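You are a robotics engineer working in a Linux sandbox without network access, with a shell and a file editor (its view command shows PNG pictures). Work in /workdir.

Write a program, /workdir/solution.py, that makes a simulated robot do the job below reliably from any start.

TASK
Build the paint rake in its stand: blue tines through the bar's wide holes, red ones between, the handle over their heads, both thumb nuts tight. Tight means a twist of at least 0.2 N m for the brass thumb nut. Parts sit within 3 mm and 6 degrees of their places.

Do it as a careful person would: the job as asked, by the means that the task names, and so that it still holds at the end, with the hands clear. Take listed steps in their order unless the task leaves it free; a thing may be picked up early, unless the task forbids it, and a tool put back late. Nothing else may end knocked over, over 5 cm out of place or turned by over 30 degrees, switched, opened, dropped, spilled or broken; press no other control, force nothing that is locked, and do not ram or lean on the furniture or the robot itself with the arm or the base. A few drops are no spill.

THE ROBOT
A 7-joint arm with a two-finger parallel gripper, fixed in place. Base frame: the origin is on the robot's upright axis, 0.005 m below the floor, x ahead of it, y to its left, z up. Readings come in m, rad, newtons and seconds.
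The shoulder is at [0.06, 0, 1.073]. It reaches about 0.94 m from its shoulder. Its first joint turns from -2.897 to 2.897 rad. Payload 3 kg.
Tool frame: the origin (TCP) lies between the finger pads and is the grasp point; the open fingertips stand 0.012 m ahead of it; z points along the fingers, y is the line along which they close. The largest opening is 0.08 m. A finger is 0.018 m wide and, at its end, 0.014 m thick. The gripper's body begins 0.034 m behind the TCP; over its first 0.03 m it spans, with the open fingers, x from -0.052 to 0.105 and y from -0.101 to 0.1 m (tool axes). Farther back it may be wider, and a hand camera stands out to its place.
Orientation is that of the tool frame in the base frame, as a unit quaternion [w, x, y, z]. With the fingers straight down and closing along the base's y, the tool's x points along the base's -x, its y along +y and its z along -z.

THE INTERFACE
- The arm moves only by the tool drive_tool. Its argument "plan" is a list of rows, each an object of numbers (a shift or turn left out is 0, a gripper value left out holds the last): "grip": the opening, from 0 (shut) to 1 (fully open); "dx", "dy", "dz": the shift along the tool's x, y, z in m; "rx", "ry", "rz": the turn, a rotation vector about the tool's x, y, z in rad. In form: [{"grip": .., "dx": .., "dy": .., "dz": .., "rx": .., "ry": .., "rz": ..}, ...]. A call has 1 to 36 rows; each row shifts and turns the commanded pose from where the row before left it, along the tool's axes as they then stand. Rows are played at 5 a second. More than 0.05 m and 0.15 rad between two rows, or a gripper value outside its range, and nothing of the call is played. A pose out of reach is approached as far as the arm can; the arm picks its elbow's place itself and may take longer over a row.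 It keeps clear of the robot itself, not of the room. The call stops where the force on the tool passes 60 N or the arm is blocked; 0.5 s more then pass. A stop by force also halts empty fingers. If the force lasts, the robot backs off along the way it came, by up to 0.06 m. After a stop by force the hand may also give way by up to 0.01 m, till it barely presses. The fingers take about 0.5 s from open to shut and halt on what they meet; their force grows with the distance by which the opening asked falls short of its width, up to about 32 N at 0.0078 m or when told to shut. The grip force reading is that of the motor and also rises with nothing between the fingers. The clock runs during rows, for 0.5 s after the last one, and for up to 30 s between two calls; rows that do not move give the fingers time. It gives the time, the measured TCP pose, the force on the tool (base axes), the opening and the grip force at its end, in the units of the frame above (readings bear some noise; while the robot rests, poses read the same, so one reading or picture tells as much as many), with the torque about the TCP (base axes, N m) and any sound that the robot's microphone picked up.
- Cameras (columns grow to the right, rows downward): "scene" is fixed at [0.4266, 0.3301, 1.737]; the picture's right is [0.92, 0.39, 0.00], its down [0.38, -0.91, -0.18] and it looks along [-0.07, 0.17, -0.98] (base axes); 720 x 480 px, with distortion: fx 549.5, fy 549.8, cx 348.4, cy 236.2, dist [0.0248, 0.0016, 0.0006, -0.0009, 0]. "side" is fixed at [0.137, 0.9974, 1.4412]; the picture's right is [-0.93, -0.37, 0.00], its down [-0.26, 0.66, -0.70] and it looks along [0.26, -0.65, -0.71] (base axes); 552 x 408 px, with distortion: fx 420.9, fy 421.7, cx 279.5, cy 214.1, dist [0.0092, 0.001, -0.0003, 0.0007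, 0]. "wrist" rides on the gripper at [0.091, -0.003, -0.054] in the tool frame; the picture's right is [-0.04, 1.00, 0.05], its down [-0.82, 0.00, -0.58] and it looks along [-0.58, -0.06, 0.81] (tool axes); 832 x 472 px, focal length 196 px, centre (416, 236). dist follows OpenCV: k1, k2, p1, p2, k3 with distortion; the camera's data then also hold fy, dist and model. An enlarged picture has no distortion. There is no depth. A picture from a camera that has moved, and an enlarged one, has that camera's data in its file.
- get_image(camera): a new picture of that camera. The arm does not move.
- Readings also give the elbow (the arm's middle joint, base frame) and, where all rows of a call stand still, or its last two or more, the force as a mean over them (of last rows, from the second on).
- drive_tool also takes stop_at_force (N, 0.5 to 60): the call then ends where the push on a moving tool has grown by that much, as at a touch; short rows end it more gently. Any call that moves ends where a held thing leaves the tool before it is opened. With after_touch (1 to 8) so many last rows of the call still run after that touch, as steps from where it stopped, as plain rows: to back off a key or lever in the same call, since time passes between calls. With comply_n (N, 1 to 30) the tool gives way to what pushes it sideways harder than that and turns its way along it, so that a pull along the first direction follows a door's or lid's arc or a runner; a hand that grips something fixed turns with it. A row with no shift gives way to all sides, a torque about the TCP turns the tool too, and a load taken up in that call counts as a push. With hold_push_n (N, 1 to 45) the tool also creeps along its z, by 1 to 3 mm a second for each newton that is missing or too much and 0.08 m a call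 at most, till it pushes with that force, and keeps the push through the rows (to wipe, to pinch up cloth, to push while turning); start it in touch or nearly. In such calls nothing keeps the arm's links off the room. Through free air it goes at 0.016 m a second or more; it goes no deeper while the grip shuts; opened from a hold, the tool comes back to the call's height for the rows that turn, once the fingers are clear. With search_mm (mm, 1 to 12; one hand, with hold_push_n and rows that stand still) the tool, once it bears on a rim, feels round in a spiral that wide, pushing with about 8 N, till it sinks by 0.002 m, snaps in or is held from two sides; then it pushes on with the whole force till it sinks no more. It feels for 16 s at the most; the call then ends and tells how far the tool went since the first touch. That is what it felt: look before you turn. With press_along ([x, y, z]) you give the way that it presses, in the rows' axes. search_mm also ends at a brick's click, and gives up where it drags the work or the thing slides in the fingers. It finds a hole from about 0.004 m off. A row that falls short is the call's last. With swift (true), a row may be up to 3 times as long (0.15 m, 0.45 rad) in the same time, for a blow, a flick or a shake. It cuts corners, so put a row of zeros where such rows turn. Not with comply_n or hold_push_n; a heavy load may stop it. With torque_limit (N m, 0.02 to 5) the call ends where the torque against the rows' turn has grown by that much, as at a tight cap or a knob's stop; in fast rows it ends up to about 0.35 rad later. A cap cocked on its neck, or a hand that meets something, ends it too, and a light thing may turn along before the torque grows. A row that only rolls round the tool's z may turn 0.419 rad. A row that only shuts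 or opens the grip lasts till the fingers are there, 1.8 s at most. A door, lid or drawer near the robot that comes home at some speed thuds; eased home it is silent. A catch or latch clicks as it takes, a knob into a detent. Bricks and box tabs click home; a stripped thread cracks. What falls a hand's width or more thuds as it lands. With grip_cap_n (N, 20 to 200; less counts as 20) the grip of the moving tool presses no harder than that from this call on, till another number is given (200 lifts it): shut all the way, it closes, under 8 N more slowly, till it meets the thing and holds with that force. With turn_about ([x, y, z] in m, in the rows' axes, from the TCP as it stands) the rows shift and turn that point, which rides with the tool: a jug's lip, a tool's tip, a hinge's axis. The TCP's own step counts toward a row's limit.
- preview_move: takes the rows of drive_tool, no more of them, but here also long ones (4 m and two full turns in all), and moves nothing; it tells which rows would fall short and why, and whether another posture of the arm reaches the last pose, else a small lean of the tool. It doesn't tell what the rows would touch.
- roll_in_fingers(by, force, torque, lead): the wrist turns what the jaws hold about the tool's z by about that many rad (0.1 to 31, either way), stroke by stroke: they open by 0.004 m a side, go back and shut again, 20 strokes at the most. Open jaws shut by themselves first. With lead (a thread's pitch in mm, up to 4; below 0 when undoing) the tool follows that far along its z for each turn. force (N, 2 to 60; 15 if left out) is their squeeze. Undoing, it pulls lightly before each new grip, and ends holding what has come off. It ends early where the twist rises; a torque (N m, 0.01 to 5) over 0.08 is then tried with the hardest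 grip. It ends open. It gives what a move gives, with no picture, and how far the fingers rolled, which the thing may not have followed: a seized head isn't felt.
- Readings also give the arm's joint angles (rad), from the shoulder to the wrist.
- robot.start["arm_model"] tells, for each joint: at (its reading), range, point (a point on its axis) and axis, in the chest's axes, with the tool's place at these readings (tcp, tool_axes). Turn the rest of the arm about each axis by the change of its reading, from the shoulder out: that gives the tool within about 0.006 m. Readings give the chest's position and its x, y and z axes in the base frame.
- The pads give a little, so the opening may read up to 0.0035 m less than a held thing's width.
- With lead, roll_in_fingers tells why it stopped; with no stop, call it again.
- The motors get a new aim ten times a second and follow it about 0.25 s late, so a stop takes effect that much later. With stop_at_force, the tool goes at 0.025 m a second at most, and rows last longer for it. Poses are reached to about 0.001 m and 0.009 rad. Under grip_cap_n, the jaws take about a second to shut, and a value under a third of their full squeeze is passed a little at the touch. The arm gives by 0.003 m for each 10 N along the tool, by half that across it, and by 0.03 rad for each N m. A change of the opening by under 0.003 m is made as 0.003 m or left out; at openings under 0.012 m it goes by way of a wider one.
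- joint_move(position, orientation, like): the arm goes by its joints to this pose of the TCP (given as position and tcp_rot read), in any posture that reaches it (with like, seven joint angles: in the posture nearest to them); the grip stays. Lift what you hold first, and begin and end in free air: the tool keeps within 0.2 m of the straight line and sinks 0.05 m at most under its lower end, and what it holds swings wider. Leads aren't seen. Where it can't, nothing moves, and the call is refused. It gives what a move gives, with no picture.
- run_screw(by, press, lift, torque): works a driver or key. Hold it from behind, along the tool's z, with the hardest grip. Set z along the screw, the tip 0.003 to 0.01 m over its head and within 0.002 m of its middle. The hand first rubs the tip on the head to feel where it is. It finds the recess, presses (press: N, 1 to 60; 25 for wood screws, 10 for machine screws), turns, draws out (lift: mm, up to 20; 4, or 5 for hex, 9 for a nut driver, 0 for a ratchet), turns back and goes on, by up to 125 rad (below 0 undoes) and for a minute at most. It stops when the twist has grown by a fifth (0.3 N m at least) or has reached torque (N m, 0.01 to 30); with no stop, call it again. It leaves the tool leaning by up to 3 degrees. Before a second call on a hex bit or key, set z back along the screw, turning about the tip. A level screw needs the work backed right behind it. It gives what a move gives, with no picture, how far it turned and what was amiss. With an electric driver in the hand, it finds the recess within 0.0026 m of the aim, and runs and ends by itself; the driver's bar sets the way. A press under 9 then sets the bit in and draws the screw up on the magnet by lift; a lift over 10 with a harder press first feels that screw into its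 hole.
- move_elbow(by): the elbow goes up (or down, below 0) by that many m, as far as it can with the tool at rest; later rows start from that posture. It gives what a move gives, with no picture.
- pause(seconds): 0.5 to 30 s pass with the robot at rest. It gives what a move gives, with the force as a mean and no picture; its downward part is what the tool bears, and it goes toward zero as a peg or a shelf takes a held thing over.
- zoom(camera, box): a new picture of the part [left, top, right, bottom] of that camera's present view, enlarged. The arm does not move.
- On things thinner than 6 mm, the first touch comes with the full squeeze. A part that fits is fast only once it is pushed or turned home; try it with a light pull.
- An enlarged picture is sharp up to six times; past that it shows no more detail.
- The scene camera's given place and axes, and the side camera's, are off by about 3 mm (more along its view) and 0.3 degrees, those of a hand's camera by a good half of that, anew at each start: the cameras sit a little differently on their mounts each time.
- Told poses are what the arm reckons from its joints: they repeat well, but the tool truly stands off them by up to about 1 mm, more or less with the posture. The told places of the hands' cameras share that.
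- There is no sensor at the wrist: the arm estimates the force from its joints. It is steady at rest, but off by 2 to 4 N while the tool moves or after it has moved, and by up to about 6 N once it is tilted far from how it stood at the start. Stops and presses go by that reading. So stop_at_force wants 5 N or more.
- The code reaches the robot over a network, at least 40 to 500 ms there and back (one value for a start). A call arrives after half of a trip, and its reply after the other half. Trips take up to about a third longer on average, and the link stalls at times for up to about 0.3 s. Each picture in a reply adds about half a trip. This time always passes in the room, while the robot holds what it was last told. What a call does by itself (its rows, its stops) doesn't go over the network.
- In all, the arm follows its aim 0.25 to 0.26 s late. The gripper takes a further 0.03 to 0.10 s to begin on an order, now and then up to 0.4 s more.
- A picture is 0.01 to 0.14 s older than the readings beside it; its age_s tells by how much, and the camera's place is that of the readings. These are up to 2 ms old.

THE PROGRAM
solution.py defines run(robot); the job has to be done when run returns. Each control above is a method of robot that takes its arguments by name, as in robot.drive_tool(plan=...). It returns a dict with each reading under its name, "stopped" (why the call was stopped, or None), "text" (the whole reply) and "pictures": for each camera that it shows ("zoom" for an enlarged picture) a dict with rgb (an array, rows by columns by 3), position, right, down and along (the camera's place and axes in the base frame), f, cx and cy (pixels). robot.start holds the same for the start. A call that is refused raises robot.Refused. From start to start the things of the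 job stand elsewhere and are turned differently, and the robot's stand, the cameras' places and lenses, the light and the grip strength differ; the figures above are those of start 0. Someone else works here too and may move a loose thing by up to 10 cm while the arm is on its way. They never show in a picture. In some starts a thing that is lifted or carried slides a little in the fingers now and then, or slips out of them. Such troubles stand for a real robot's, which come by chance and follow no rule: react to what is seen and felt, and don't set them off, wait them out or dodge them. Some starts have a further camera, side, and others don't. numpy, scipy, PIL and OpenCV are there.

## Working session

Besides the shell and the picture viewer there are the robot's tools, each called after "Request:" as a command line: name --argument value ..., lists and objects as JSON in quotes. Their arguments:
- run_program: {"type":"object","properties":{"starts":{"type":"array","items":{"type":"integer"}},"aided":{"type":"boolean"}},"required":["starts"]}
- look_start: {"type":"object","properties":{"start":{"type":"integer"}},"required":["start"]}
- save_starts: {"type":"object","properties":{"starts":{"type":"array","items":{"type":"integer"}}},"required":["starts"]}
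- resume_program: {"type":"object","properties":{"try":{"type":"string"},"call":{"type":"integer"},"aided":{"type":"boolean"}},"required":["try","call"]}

Start 0 reads:
clock: 0.0
position: [0.5252, 0.193, 1.0364]
tcp_rot: [0.0, 0.001, 1.0, 0.0]
wrist_force: [0.0, 0.0, 0.0]
moment: [0.0, 0.0, 0.0]
opening: 0.0799
grip_force: 0.1
joint angles: [0.387, -0.091, 0.007, 2.271, 0.002, 0.962, 0.394]
elbow: [0.109, 0.021, 1.3949]
chest position: [-0.0001, -0.0001, 1.073]
chest axes: [[1.0, -0.0004, 0.0], [0.0004, 1.0, 0.0], [0.0, 0.0, 1.0]]
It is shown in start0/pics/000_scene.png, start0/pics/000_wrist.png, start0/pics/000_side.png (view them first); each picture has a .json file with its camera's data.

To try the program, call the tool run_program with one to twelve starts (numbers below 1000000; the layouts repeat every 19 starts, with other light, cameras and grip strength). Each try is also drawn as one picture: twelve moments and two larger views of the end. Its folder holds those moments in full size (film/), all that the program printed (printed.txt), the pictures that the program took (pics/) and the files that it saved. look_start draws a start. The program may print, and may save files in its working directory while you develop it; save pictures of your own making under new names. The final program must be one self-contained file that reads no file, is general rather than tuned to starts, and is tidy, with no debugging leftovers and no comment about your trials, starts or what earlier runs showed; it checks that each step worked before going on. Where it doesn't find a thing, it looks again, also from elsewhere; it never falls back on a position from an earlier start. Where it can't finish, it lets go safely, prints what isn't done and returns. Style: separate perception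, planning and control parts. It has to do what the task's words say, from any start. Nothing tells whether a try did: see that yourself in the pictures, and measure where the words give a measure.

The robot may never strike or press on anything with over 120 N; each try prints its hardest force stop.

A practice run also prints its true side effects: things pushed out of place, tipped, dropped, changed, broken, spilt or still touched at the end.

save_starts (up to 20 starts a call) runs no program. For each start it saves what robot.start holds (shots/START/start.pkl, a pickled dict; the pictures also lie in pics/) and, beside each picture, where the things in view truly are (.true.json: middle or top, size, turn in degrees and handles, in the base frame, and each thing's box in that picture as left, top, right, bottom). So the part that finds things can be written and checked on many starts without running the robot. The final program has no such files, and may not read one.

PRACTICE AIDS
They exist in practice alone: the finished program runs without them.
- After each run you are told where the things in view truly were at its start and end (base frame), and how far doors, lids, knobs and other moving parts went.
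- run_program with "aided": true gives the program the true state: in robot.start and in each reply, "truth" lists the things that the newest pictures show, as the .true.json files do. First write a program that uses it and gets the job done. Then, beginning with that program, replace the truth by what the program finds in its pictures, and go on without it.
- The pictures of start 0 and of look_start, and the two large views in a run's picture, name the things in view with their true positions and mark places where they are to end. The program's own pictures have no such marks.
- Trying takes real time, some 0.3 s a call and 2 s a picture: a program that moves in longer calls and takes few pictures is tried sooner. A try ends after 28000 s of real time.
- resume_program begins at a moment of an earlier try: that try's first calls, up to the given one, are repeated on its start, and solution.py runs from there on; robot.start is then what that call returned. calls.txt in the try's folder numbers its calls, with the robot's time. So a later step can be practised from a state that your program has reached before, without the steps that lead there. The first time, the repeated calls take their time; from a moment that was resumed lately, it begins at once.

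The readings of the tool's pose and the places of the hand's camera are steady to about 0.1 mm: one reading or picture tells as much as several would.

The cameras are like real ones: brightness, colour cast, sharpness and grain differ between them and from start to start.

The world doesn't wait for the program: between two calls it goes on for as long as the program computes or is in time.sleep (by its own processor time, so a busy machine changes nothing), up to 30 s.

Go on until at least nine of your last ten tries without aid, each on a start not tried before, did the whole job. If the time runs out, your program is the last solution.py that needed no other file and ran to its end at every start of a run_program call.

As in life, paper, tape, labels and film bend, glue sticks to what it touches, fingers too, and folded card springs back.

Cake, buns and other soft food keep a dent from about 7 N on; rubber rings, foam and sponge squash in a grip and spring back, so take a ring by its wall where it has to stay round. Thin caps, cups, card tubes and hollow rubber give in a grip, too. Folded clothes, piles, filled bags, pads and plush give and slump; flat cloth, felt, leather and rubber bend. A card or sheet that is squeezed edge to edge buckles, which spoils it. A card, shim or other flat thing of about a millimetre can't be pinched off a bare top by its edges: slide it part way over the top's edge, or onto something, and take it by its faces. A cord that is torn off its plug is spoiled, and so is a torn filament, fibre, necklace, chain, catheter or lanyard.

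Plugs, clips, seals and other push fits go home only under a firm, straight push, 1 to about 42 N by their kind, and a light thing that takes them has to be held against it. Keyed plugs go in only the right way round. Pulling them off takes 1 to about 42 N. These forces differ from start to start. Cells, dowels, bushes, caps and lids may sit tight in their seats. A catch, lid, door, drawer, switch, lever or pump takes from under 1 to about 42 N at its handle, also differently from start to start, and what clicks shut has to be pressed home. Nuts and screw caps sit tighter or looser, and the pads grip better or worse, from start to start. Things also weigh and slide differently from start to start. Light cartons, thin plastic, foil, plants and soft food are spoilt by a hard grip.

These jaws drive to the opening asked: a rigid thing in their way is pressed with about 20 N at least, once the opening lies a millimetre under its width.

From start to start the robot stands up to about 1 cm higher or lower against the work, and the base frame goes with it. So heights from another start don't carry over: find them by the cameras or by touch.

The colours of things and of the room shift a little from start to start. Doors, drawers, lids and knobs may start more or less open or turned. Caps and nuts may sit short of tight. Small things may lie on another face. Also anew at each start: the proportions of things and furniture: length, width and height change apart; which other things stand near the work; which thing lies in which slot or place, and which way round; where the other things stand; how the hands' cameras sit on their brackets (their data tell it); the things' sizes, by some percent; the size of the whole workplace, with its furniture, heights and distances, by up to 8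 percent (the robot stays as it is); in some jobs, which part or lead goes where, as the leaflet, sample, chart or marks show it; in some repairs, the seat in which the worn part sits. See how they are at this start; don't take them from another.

```bash
cd /workdir && ls -laR . | head -50 && cat start0/pics/*.json; nproc; free -g; python3 -c "import cv2, scipy, numpy; print(cv2.__version__, scipy.__version__, numpy.__version__)"; pip list 2>/dev/null
```

```text
.:
total 16
drwxr-xr-x  4 agent agent 4096 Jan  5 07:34 .
drwxr-xr-x 22 root  root  4096 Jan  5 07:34 ..
drwxr-xr-x  2 agent agent 4096 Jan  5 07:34 pics
drwxr-xr-x  3 agent agent 4096 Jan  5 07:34 start0

./pics:
total 8
drwxr-xr-x 2 agent agent 4096 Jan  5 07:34 .
drwxr-xr-x 4 agent agent 4096 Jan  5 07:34 ..

./start0:
total 12
drwxr-xr-x 3 agent agent 4096 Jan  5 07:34 .
drwxr-xr-x 4 agent agent 4096 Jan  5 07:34 ..
drwxr-xr-x 2 agent agent 4096 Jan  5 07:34 pics

./start0/pics:
total 1396
drwxr-xr-x 2 agent agent   4096 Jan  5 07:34 .
drwxr-xr-x 3 agent agent   4096 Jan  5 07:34 ..
-rw-r--r-- 1 agent agent    273 Jan  1  1970 000_scene.json
-rw-r--r-- 1 agent agent 540419 Jan  1  1970 000_scene.png
-rw-r--r-- 1 agent agent    275 Jan  1  1970 000_side.json
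-rw-r--r-- 1 agent agent 353945 Jan  1  1970 000_side.png
-rw-r--r-- 1 agent agent    199 Jan  1  1970 000_wrist.json
-rw-r--r-- 1 agent agent 508822 Jan  1  1970 000_wrist.png
{"position": [0.4266, 0.3301, 1.737], "right": [0.9205, 0.3908, 0.0], "down": [0.3843, -0.9051, -0.1819], "along": [-0.0711, 0.1674, -0.9833], "f": 549.5, "cx": 348.4, "cy": 236.2, "fy": 549.8, "dist": [0.0248, 0.0016, 0.0006, -0.0009, 0], "model": "radial", "age_s": 0.04}{"position": [0.137, 0.9974, 1.4412], "right": [-0.9298, -0.3681, 0.0], "down": [-0.2631, 0.6645, -0.6994], "along": [0.2574, -0.6503, -0.7147], "f": 420.9, "cx": 279.5, "cy": 214.1, "fy": 421.7, "dist": [0.0092, 0.001, -0.0003, 0.0007, 0], "model": "radial", "age_s": 0.023}{"position": [0.435, 0.1901, 1.0907], "right": [0.0363, 0.9982, -0.0482], "down": [0.8169, -0.0019, 0.5768], "along": [0.5756, -0.0603, -0.8155], "f": 195.5, "cx": 416.0, "cy": 236.0, "age_s": 0.036}2
               total        used        free      shared  buff/cache   available
Mem:               3           0           3           0           0           3
Swap:              0           0           0
4.12.0 1.16.1 2.3.5
```

View /workdir/start0/pics/000_scene.png

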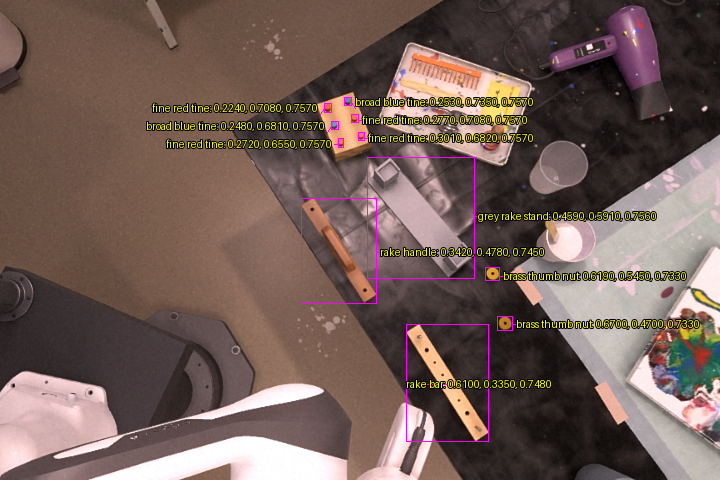

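View /workdir/start0/pics/000_wrist.png

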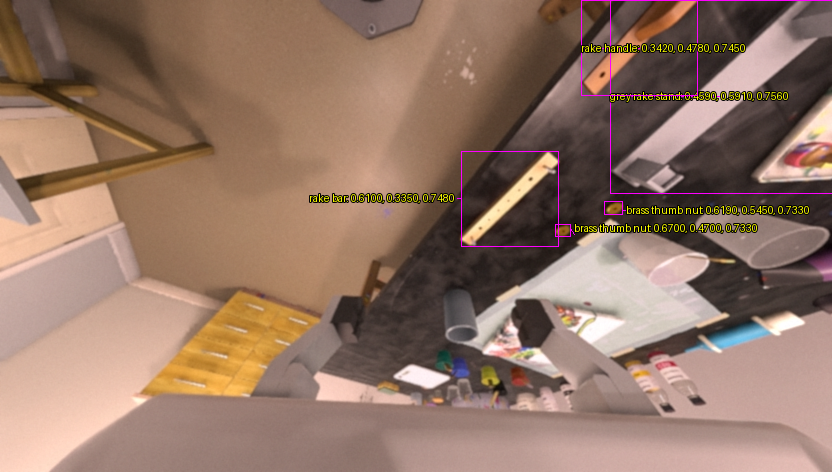

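View /workdir/start0/pics/000_side.png

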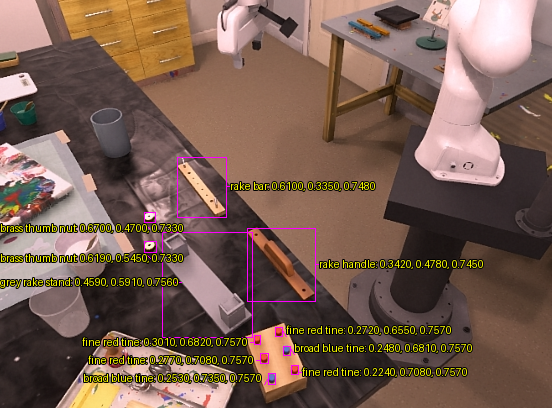

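Request:
save_starts --starts '[0,1,2,3,4,5,6,7,8,9,10,11,12,13,14,15,16,17,18]'

```text
shots/0: start.pkl, pics/000_scene.true.json, pics/000_wrist.true.json, pics/000_side.true.json
shots/1: start.pkl, pics/000_scene.true.json, pics/000_wrist.true.json, pics/000_side.true.json
shots/2: start.pkl, pics/000_scene.true.json, pics/000_wrist.true.json, pics/000_side.true.json
shots/3: start.pkl, pics/000_scene.true.json, pics/000_wrist.true.json, pics/000_side.true.json
shots/4: start.pkl, pics/000_scene.true.json, pics/000_wrist.true.json, pics/000_side.true.json
shots/5: start.pkl, pics/000_scene.true.json, pics/000_wrist.true.json, pics/000_side.true.json
shots/6: start.pkl, pics/000_scene.true.json, pics/000_wrist.true.json, pics/000_side.true.json
shots/7: start.pkl, pics/000_scene.true.json, pics/000_wrist.true.json, pics/000_side.true.json
shots/8: start.pkl, pics/000_scene.true.json, pics/000_wrist.true.json, pics/000_side.true.json
shots/9: start.pkl, pics/000_scene.true.json, pics/000_wrist.true.json, pics/000_side.true.json
shots/10: start.pkl, pics/000_scene.true.json, pics/000_wrist.true.json, pics/000_side.true.json
shots/11: start.pkl, pics/000_scene.true.json, pics/000_wrist.true.json, pics/000_side.true.json
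shots/12: start.pkl, pics/000_scene.true.json, pics/000_wrist.true.json, pics/000_side.true.json
shots/13: start.pkl, pics/000_scene.true.json, pics/000_wrist.true.json, pics/000_side.true.json
shots/14: start.pkl, pics/000_scene.true.json, pics/000_wrist.true.json, pics/000_side.true.json
shots/15: start.pkl, pics/000_scene.true.json, pics/000_wrist.true.json, pics/000_side.true.json
shots/16: start.pkl, pics/000_scene.true.json, pics/000_wrist.true.json, pics/000_side.true.json
shots/17: start.pkl, pics/000_scene.true.json, pics/000_wrist.true.json, pics/000_side.true.json
shots/18: start.pkl, pics/000_scene.true.json, pics/000_wrist.true.json, pics/000_side.true.json
```

```bash
cd /workdir && ls -R shots | head -40; cat shots/0/pics/*scene*.true.json
```

```text
shots:
0
1
10
11
12
13
14
15
16
17
18
2
3
4
5
6
7
8
9

shots/0:
pics
start.pkl

shots/0/pics:
000_scene.json
000_scene.png
000_scene.true.json
000_side.json
000_side.png
000_side.true.json
000_wrist.json
000_wrist.png
000_wrist.true.json

shots/1:
pics
start.pkl

{"time_s": 0.0, "things": [{"name": "grey rake stand", "centre": [0.459, 0.591, 0.756], "size": [0.236, 0.063, 0.059], "yaw": -28.0, "tilt": 0, "foot_top_z": [0.726, 0.785], "box": [367, 157, 474, 278]}, {"name": "rake bar", "centre": [0.61, 0.335, 0.748], "size": [0.216, 0.027, 0.044], "yaw": 145.0, "tilt": 0, "foot_top_z": [0.726, 0.77], "box": [406, 324, 488, 441]}, {"name": "broad blue tine", "centre": [0.248, 0.681, 0.757], "size": [0.012, 0.012, 0.051], "yaw": -91.0, "tilt": 0, "foot_top_z": [0.732, 0.783], "box": [331, 121, 338, 129]}, {"name": "fine red tine", "centre": [0.224, 0.708, 0.757], "size": [0.012, 0.012, 0.051], "yaw": 120.0, "tilt": 0, "foot_top_z": [0.732, 0.783], "box": [324, 103, 331, 112]}, {"name": "fine red tine", "centre":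 [0.272, 0.655, 0.757], "size": [0.012, 0.012, 0.051], "yaw": -164.0, "tilt": 0, "foot_top_z": [0.732, 0.783], "box": [338, 138, 343, 147]}, {"name": "fine red tine", "centre": [0.277, 0.708, 0.757], "size": [0.012, 0.012, 0.051], "yaw": 4.0, "tilt": 0, "foot_top_z": [0.732, 0.783], "box": [351, 114, 358, 122]}, {"name": "fine red tine", "centre": [0.301, 0.682, 0.757], "size": [0.012, 0.012, 0.051], "yaw": 27.0, "tilt": 0, "foot_top_z": [0.732, 0.783], "box": [358, 132, 364, 140]}, {"name": "broad blue tine", "centre": [0.253, 0.735, 0.757], "size": [0.012, 0.012, 0.051], "yaw": 152.0, "tilt": 0, "foot_top_z": [0.732, 0.783], "box": [344, 97, 351, 105]}, {"name": "rake handle", "centre": [0.342, 0.478, 0.745], "size": [0.216, 0.027, 0.037], "yaw": -34.0, "tilt": 0, "foot_top_z": [0.726, 0.763], "box": [301, 198, 376, 303]}, {"name": "brass thumb nut", "centre": [0.67, 0.47, 0.733], "size": [0.023, 0.023, 0.013], "yaw": -23.0, "tilt": 0, "foot_top_z": [0.726, 0.739], "box": [497, 316, 512, 330]}, {"name": "brass thumb nut", "centre": [0.619, 0.545, 0.733], "size": [0.023, 0.023, 0.013], "yaw": 6.0, "tilt": 0, "foot_top_z": [0.726, 0.739], "box": [485, 267, 499, 280]}]}
```

```bash
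cd /workdir && cat > dump.py <<'E'
import json,pickle,numpy as np
for s in range(19):
    st=pickle.load(open(f'shots/{s}/start.pkl','rb'))
    print('== ',s, st['position'], st['tcp_rot'], list(st['pictures'].keys()))
    seen={}
    for c in ['scene','wrist','side']:
        t=json.load(open(f'shots/{s}/pics/000_{c}.true.json'))
        p=st['pictures'][c]
        print('   ',c,len(t['things']),np.round(p['position'],3),np.round(p['along'],2),p['f'],p['rgb'].shape)
        for th in t['things']:
            seen[(th['name'],tuple(th['centre']))]=th
    for k,th in seen.items():
        print('      ',th['name'],th['centre'],th['size'],th['yaw'],th['tilt'],th['foot_top_z'],{k:v for k,v in th.items() if k not in ('name','centre','size','yaw','tilt','foot_top_z','box')})
st=pickle.load(open(f'shots/0/start.pkl','rb'))
for k,v in st.items():
    if k!='pictures': print(k,v)
E
python3 dump.py > dump.txt; head -80 dump.txt; tail -40 dump.txt
```

```text
==  0 [0.5252, 0.193, 1.0364] [0.0, 0.001, 1.0, 0.0] ['scene', 'wrist', 'side']
    scene 11 [0.427 0.33  1.737] [-0.07  0.17 -0.98] 549.5 (480, 720, 3)
    wrist 11 [0.435 0.19  1.091] [ 0.58 -0.06 -0.82] 195.5 (472, 832, 3)
    side 11 [0.137 0.997 1.441] [ 0.26 -0.65 -0.71] 420.9 (408, 552, 3)
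       grey rake stand [0.459, 0.591, 0.756] [0.236, 0.063, 0.059] -28.0 0 [0.726, 0.785] {}
       rake bar [0.61, 0.335, 0.748] [0.216, 0.027, 0.044] 145.0 0 [0.726, 0.77] {}
       broad blue tine [0.248, 0.681, 0.757] [0.012, 0.012, 0.051] -91.0 0 [0.732, 0.783] {}
       fine red tine [0.224, 0.708, 0.757] [0.012, 0.012, 0.051] 120.0 0 [0.732, 0.783] {}
       fine red tine [0.272, 0.655, 0.757] [0.012, 0.012, 0.051] -164.0 0 [0.732, 0.783] {}
       fine red tine [0.277, 0.708, 0.757] [0.012, 0.012, 0.051] 4.0 0 [0.732, 0.783] {}
       fine red tine [0.301, 0.682, 0.757] [0.012, 0.012, 0.051] 27.0 0 [0.732, 0.783] {}
       broad blue tine [0.253, 0.735, 0.757] [0.012, 0.012, 0.051] 152.0 0 [0.732, 0.783] {}
       rake handle [0.342, 0.478, 0.745] [0.216, 0.027, 0.037] -34.0 0 [0.726, 0.763] {}
       brass thumb nut [0.67, 0.47, 0.733] [0.023, 0.023, 0.013] -23.0 0 [0.726, 0.739] {}
       brass thumb nut [0.619, 0.545, 0.733] [0.023, 0.023, 0.013] 6.0 0 [0.726, 0.739] {}
==  1 [0.4135, 0.2539, 1.1224] [0.0, 0.0, 1.0, 0.0] ['scene', 'wrist', 'side']
    scene 13 [0.468 0.366 1.824] [-0.06 -0.16 -0.98] 514.5 (480, 720, 3)
    wrist 13 [0.32  0.25  1.178] [ 0.6  -0.05 -0.8 ] 197.5 (472, 832, 3)
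    side 13 [1.069 0.164 1.573] [-0.65  0.06 -0.76] 512.2 (408, 552, 3)
       grey rake stand [0.571, 0.33, 0.855] [0.262, 0.07, 0.061] -63.0 0 [0.824, 0.886] {}
       rake bar [0.452, 0.329, 0.847] [0.24, 0.03, 0.046] -58.0 0 [0.824, 0.87] {}
       broad blue tine [0.395, 0.508, 0.857] [0.013, 0.013, 0.054] -4.0 0 [0.83, 0.884] {}
       fine red tine [0.371, 0.54, 0.857] [0.013, 0.013, 0.054] -50.0 0 [0.83, 0.884] {}
       fine red tine [0.42, 0.477, 0.857] [0.013, 0.013, 0.054] -81.0 0 [0.83, 0.884] {}
       fine red tine [0.43, 0.535, 0.857] [0.013, 0.013, 0.054] -133.0 0 [0.83, 0.884] {}
       fine red tine [0.455, 0.504, 0.857] [0.013, 0.013, 0.054] 88.0 0 [0.83, 0.884] {}
       broad blue tine [0.405, 0.567, 0.857] [0.013, 0.013, 0.054] 116.0 0 [0.83, 0.884] {}
       rake handle [0.608, 0.064, 0.843] [0.24, 0.03, 0.038] -62.0 0 [0.824, 0.863] {}
       brass thumb nut [0.73, 0.175, 0.831] [0.026, 0.026, 0.013] -38.0 0 [0.824, 0.838] {}
       brass thumb nut [0.66, 0.08, 0.831] [0.026, 0.026, 0.013] -85.0 0 [0.824, 0.838] {}
       tine block [0.413, 0.522, 0.848] [0.115, 0.08, 0.048] -52.0 0 [0.824, 0.872] {}
       rubber dabber [0.671, 0.503, 0.87] [0.036, 0.036, 0.084] -64.0 0 [0.829, 0.912] {}
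==  2 [0.1157, 0.3714, 0.9698] [0.0, 0.0, 1.0, 0.0] ['scene', 'wrist', 'side']
    scene 12 [0.39  0.365 1.736] [-0.05  0.12 -0.99] 427.7 (480, 720, 3)
    wrist 12 [0.027 0.376 1.023] [ 0.55  0.04 -0.84] 236.2 (472, 832, 3)
    side 12 [0.731 1.098 1.339] [-0.43 -0.69 -0.58] 553.5 (408, 552, 3)
       grey rake stand [0.388, 0.603, 0.749] [0.242, 0.065, 0.058] -34.0 0 [0.72, 0.778] {}
       rake bar [0.343, 0.526, 0.742] [0.221, 0.028, 0.043] -33.0 0 [0.72, 0.764] {}
       broad blue tine [0.181, 0.726, 0.751] [0.012, 0.012, 0.051] -104.0 0 [0.726, 0.776] {}
       fine red tine [0.145, 0.734, 0.751] [0.012, 0.012, 0.051] 125.0 0 [0.726, 0.776] {}
       fine red tine [0.218, 0.719, 0.751] [0.012, 0.012, 0.051] 169.0 0 [0.726, 0.776] {}
       fine red tine [0.189, 0.766, 0.751] [0.012, 0.012, 0.051] -108.0 0 [0.726, 0.776] {}
       fine red tine [0.226, 0.759, 0.751] [0.012, 0.012, 0.051] 77.0 0 [0.726, 0.776] {}
       broad blue tine [0.153, 0.773, 0.751] [0.012, 0.012, 0.051] -86.0 0 [0.726, 0.776] {}
       rake handle [0.57, 0.372, 0.738] [0.221, 0.028, 0.036] -29.0 0 [0.72, 0.756] {}
       brass thumb nut [0.644, 0.558, 0.727] [0.024, 0.024, 0.013] 21.0 0 [0.72, 0.733] {}
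       brass thumb nut [0.6, 0.433, 0.727] [0.024, 0.024, 0.013] 29.0 0 [0.72, 0.733] {}
       tine block [0.185, 0.746, 0.743] [0.106, 0.074, 0.045] -11.0 0 [0.72, 0.765] {}
==  3 [0.4234, 0.1632, 1.1412] [0.0, 0.0, 1.0, 0.0] ['scene', 'wrist', 'side']
    scene 11 [0.774 0.414 1.799] [-0.39 -0.08 -0.92] 546.4 (480, 720, 3)
    wrist 11 [0.34  0.164 1.193] [ 0.5   0.02 -0.86] 219.0 (472, 832, 3)
    side 11 [-0.143  0.29   1.673] [ 0.59  0.08 -0.81] 476.1 (408, 552, 3)
       grey rake stand [0.464, 0.527, 0.826] [0.287, 0.077, 0.068] -31.0 0 [0.792, 0.86] {}
       rake bar [0.346, 0.417, 0.818] [0.263, 0.033, 0.051] -44.0 0 [0.792, 0.843] {}
       broad blue tine [0.232, 0.655, 0.828] [0.014, 0.014, 0.059] -36.0 0 [0.799, 0.858] {}
       fine red tine [0.202, 0.687, 0.828] [0.014, 0.014, 0.059] -45.0 0 [0.799, 0.858] {}
       fine red tine [0.262, 0.623, 0.828] [0.014, 0.014, 0.059] 105.0 0 [0.799, 0.858] {}
       fine red tine [0.267, 0.688, 0.828] [0.014, 0.014, 0.059] -20.0 0 [0.799, 0.858] {}
       fine red tine [0.298, 0.656, 0.828] [0.014, 0.014, 0.059] -6.0 0 [0.799, 0.858] {}
       broad blue tine [0.237, 0.72, 0.828] [0.014, 0.014, 0.059] 168.0 0 [0.799, 0.858] {}
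       rake handle [0.64, 0.188, 0.814] [0.263, 0.033, 0.042] -35.0 0 [0.792, 0.835] {}
       brass thumb nut [0.642, 0.331, 0.8] [0.029, 0.029, 0.015] -102.0 0 [0.792, 0.807] {}
       brass thumb nut [0.672, 0.262, 0.8] [0.029, 0.029, 0.015] 69.0 0 [0.792, 0.807] {}
==  4 [0.3871, 0.171, 1.0049] [0.0, 0.0, 1.0, 0.0] ['scene', 'wrist', 'side']
    scene 11 [0.468 0.352 1.748] [-0.16  0.16 -0.97] 482.7 (480, 720, 3)
    wrist 11 [0.298 0.173 1.06 ] [ 0.61  0.03 -0.79] 229.2 (472, 832, 3)
    side 11 [-0.226  0.547  1.534] [ 0.65 -0.08 -0.76] 506.1 (408, 552, 3)
       grey rake stand [0.38, 0.692, 0.774] [0.251, 0.067, 0.063] -32.0 0 [0.743, 0.806] {}
       rake bar [0.303, 0.555, 0.767] [0.23, 0.029, 0.047] -31.0 0 [0.743, 0.79] {}
       broad blue tine [0.145, 0.715, 0.776] [0.012, 0.012, 0.055] 72.0 0 [0.749, 0.804] {}
       fine red tine [0.117, 0.741, 0.776] [0.012, 0.012, 0.055] 106.0 0 [0.749, 0.804] {}
       fine red tine [0.174, 0.69, 0.776] [0.012, 0.012, 0.055] 47.0 0 [0.749, 0.804] {}
       fine red tine [0.173, 0.747, 0.776] [0.012, 0.012, 0.055] -151.0 0 [0.749, 0.804] {}
       fine red tine [0.202, 0.721, 0.776] [0.012, 0.012, 0.055] -151.0 0 [0.749, 0.804] {}
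       broad blue tine [0.145, 0.772, 0.776] [0.012, 0.012, 0.055] 82.0 0 [0.749, 0.804] {}
       rake handle [0.573, 0.405, 0.763] [0.23, 0.029, 0.04] -37.0 0 [0.743, 0.782] {}
       brass thumb nut [0.543, 0.609, 0.75] [0.025, 0.025, 0.014] -33.0 0 [0.743, 0.757] {}
       brass thumb nut [0.62, 0.516, 0.75] [0.025, 0.025, 0.014] -53.0 0 [0.743, 0.757] {}
==  5 [0.4509, 0.1415, 1.1365] [0.001, 0.0, 1.0, 0.0] ['scene', 'wrist', 'side']
    scene 11 [0.484 0.369 1.842] [-0.1   0.1  -0.99] 500.7 (480, 720, 3)
       white-tipped stir stick [0.719, 0.559, 0.865] [0.152, 0.018, 0.002] 157.0 57 [0.8, 0.929] {}
==  18 [0.3764, 0.0538, 1.1128] [-0.001, 0.0, 1.0, 0.0] ['scene', 'wrist', 'side']
    scene 11 [0.164 0.514 1.74 ] [ 0.19 -0.19 -0.96] 567.8 (480, 720, 3)
    wrist 11 [0.286 0.055 1.167] [ 0.57  0.04 -0.82] 216.4 (472, 832, 3)
    side 11 [0.344 1.054 1.351] [-0.05 -0.81 -0.59] 493.4 (408, 552, 3)
       grey rake stand [0.365, 0.473, 0.798] [0.231, 0.062, 0.067] -36.0 0 [0.765, 0.831] {}
       rake bar [0.318, 0.381, 0.79] [0.212, 0.026, 0.05] -46.0 0 [0.765, 0.815] {}
       broad blue tine [0.243, 0.619, 0.8] [0.011, 0.011, 0.058] -85.0 0 [0.771, 0.829] {}
       fine red tine [0.218, 0.645, 0.8] [0.011, 0.011, 0.058] -34.0 0 [0.771, 0.829] {}
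       fine red tine [0.267, 0.594, 0.8] [0.011, 0.011, 0.058] 19.0 0 [0.771, 0.829] {}
       fine red tine [0.271, 0.646, 0.8] [0.011, 0.011, 0.058] 16.0 0 [0.771, 0.829] {}
       fine red tine [0.295, 0.621, 0.8] [0.011, 0.011, 0.058] -158.0 0 [0.771, 0.829] {}
       broad blue tine [0.246, 0.672, 0.8] [0.011, 0.011, 0.058] -100.0 0 [0.771, 0.829] {}
       rake handle [0.508, 0.209, 0.785] [0.212, 0.026, 0.042] -49.0 0 [0.765, 0.806] {}
       brass thumb nut [0.512, 0.318, 0.772] [0.023, 0.023, 0.015] -101.0 0 [0.765, 0.779] {}
       brass thumb nut [0.538, 0.403, 0.772] [0.023, 0.023, 0.015] -49.0 0 [0.765, 0.779] {}
stopped None
text clock: 0.0
position: [0.5252, 0.193, 1.0364]
tcp_rot: [0.0, 0.001, 1.0, 0.0]
wrist_force: [0.0, 0.0, 0.0]
moment: [0.0, 0.0, 0.0]
opening: 0.0799
grip_force: 0.1
joint angles: [0.387, -0.091, 0.007, 2.271, 0.002, 0.962, 0.394]
elbow: [0.109, 0.021, 1.3949]
chest position: [-0.0001, -0.0001, 1.073]
chest axes: [[1.0, -0.0004, 0.0], [0.0004, 1.0, 0.0], [0.0, 0.0, 1.0]]
clock 0.0
position [0.5252, 0.193, 1.0364]
tcp_rot [0.0, 0.001, 1.0, 0.0]
wrist_force [0.0, 0.0, 0.0]
moment [0.0, 0.0, 0.0]
opening 0.0799
grip_force 0.1
joint angles [0.387, -0.091, 0.007, 2.271, 0.002, 0.962, 0.394]
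elbow [0.109, 0.021, 1.3949]
chest position [-0.0001, -0.0001, 1.073]
chest axes [[1.0, -0.0004, 0.0], [0.0004, 1.0, 0.0], [0.0, 0.0, 1.0]]
arm_model {'at': [0.38694, -0.09146, 0.00646, 2.2705, 0.00105, 0.96255, 0.39357], 'range': [[-2.86234, 2.86234], [-1.72788, 1.72788], [-2.86234, 2.86234], [0.10472, 3.03687], [-2.86234, 2.86234], [-0.57596, 3.12414], [-3.64774, 2.07694]], 'point': [[0.06, 0.0, 0.0], [0.06, 0.0, 0.0], [0.0333, -0.0109, 0.3147], [0.1092, 0.0206, 0.3222], [0.4438, 0.1594, 0.1705], [0.4438, 0.1594, 0.1705], [0.5251, 0.1931, 0.0635]], 'axis': [[0.0, 0.0, 1.0], [-0.3774, 0.926, 0.0], [-0.0846, -0.0345, 0.9958], [-0.3833, 0.9236, -0.0006], [0.7581, 0.3142, -0.5715], [-0.3827, 0.9239, 0.0003], [-0.0001, 0.0002, -1.0]], 'slides': [False, False, False, False, False, False, False], 'tcp': [0.5251, 0.1931, -0.0365], 'tool_axes': [[-1.0, 0.0009, 0.0001], [0.0009, 1.0, 0.0002], [-0.0001, 0.0002, -1.0]]}
```

```bash
cd /workdir && mkdir -p v && cat > mont.py <<'E'
import sys,cv2,numpy as np
def mont(files,out,cols,w):
    ims=[cv2.imread(f) if isinstance(f,str) else f for f in files]
    ims=[cv2.resize(i,(w,int(i.shape[0]*w/i.shape[1])),interpolation=cv2.INTER_AREA if i.shape[1]>w else cv2.INTER_CUBIC) for i in ims]
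    h=max(i.shape[0] for i in ims)
    rows=(len(ims)+cols-1)//cols
    M=np.zeros((rows*h,cols*w,3),np.uint8)
    for k,i in enumerate(ims):
        M[(k//cols)*h:(k//cols)*h+i.shape[0],(k%cols)*w:(k%cols+1)*w]=i
    cv2.imwrite(out,M)
if __name__=='__main__':
    mont(sys.argv[4:],sys.argv[1],int(sys.argv[2]),int(sys.argv[3]))
E
python3 mont.py v/m1.png 3 640 shots/{1,2,3,4,5,6,7,8,9}/pics/000_scene.png;python3 mont.py v/m2.png 3 640 shots/{10,11,12,13,14,15,16,17,18}/pics/000_scene.png
```

```text
(no output)
```

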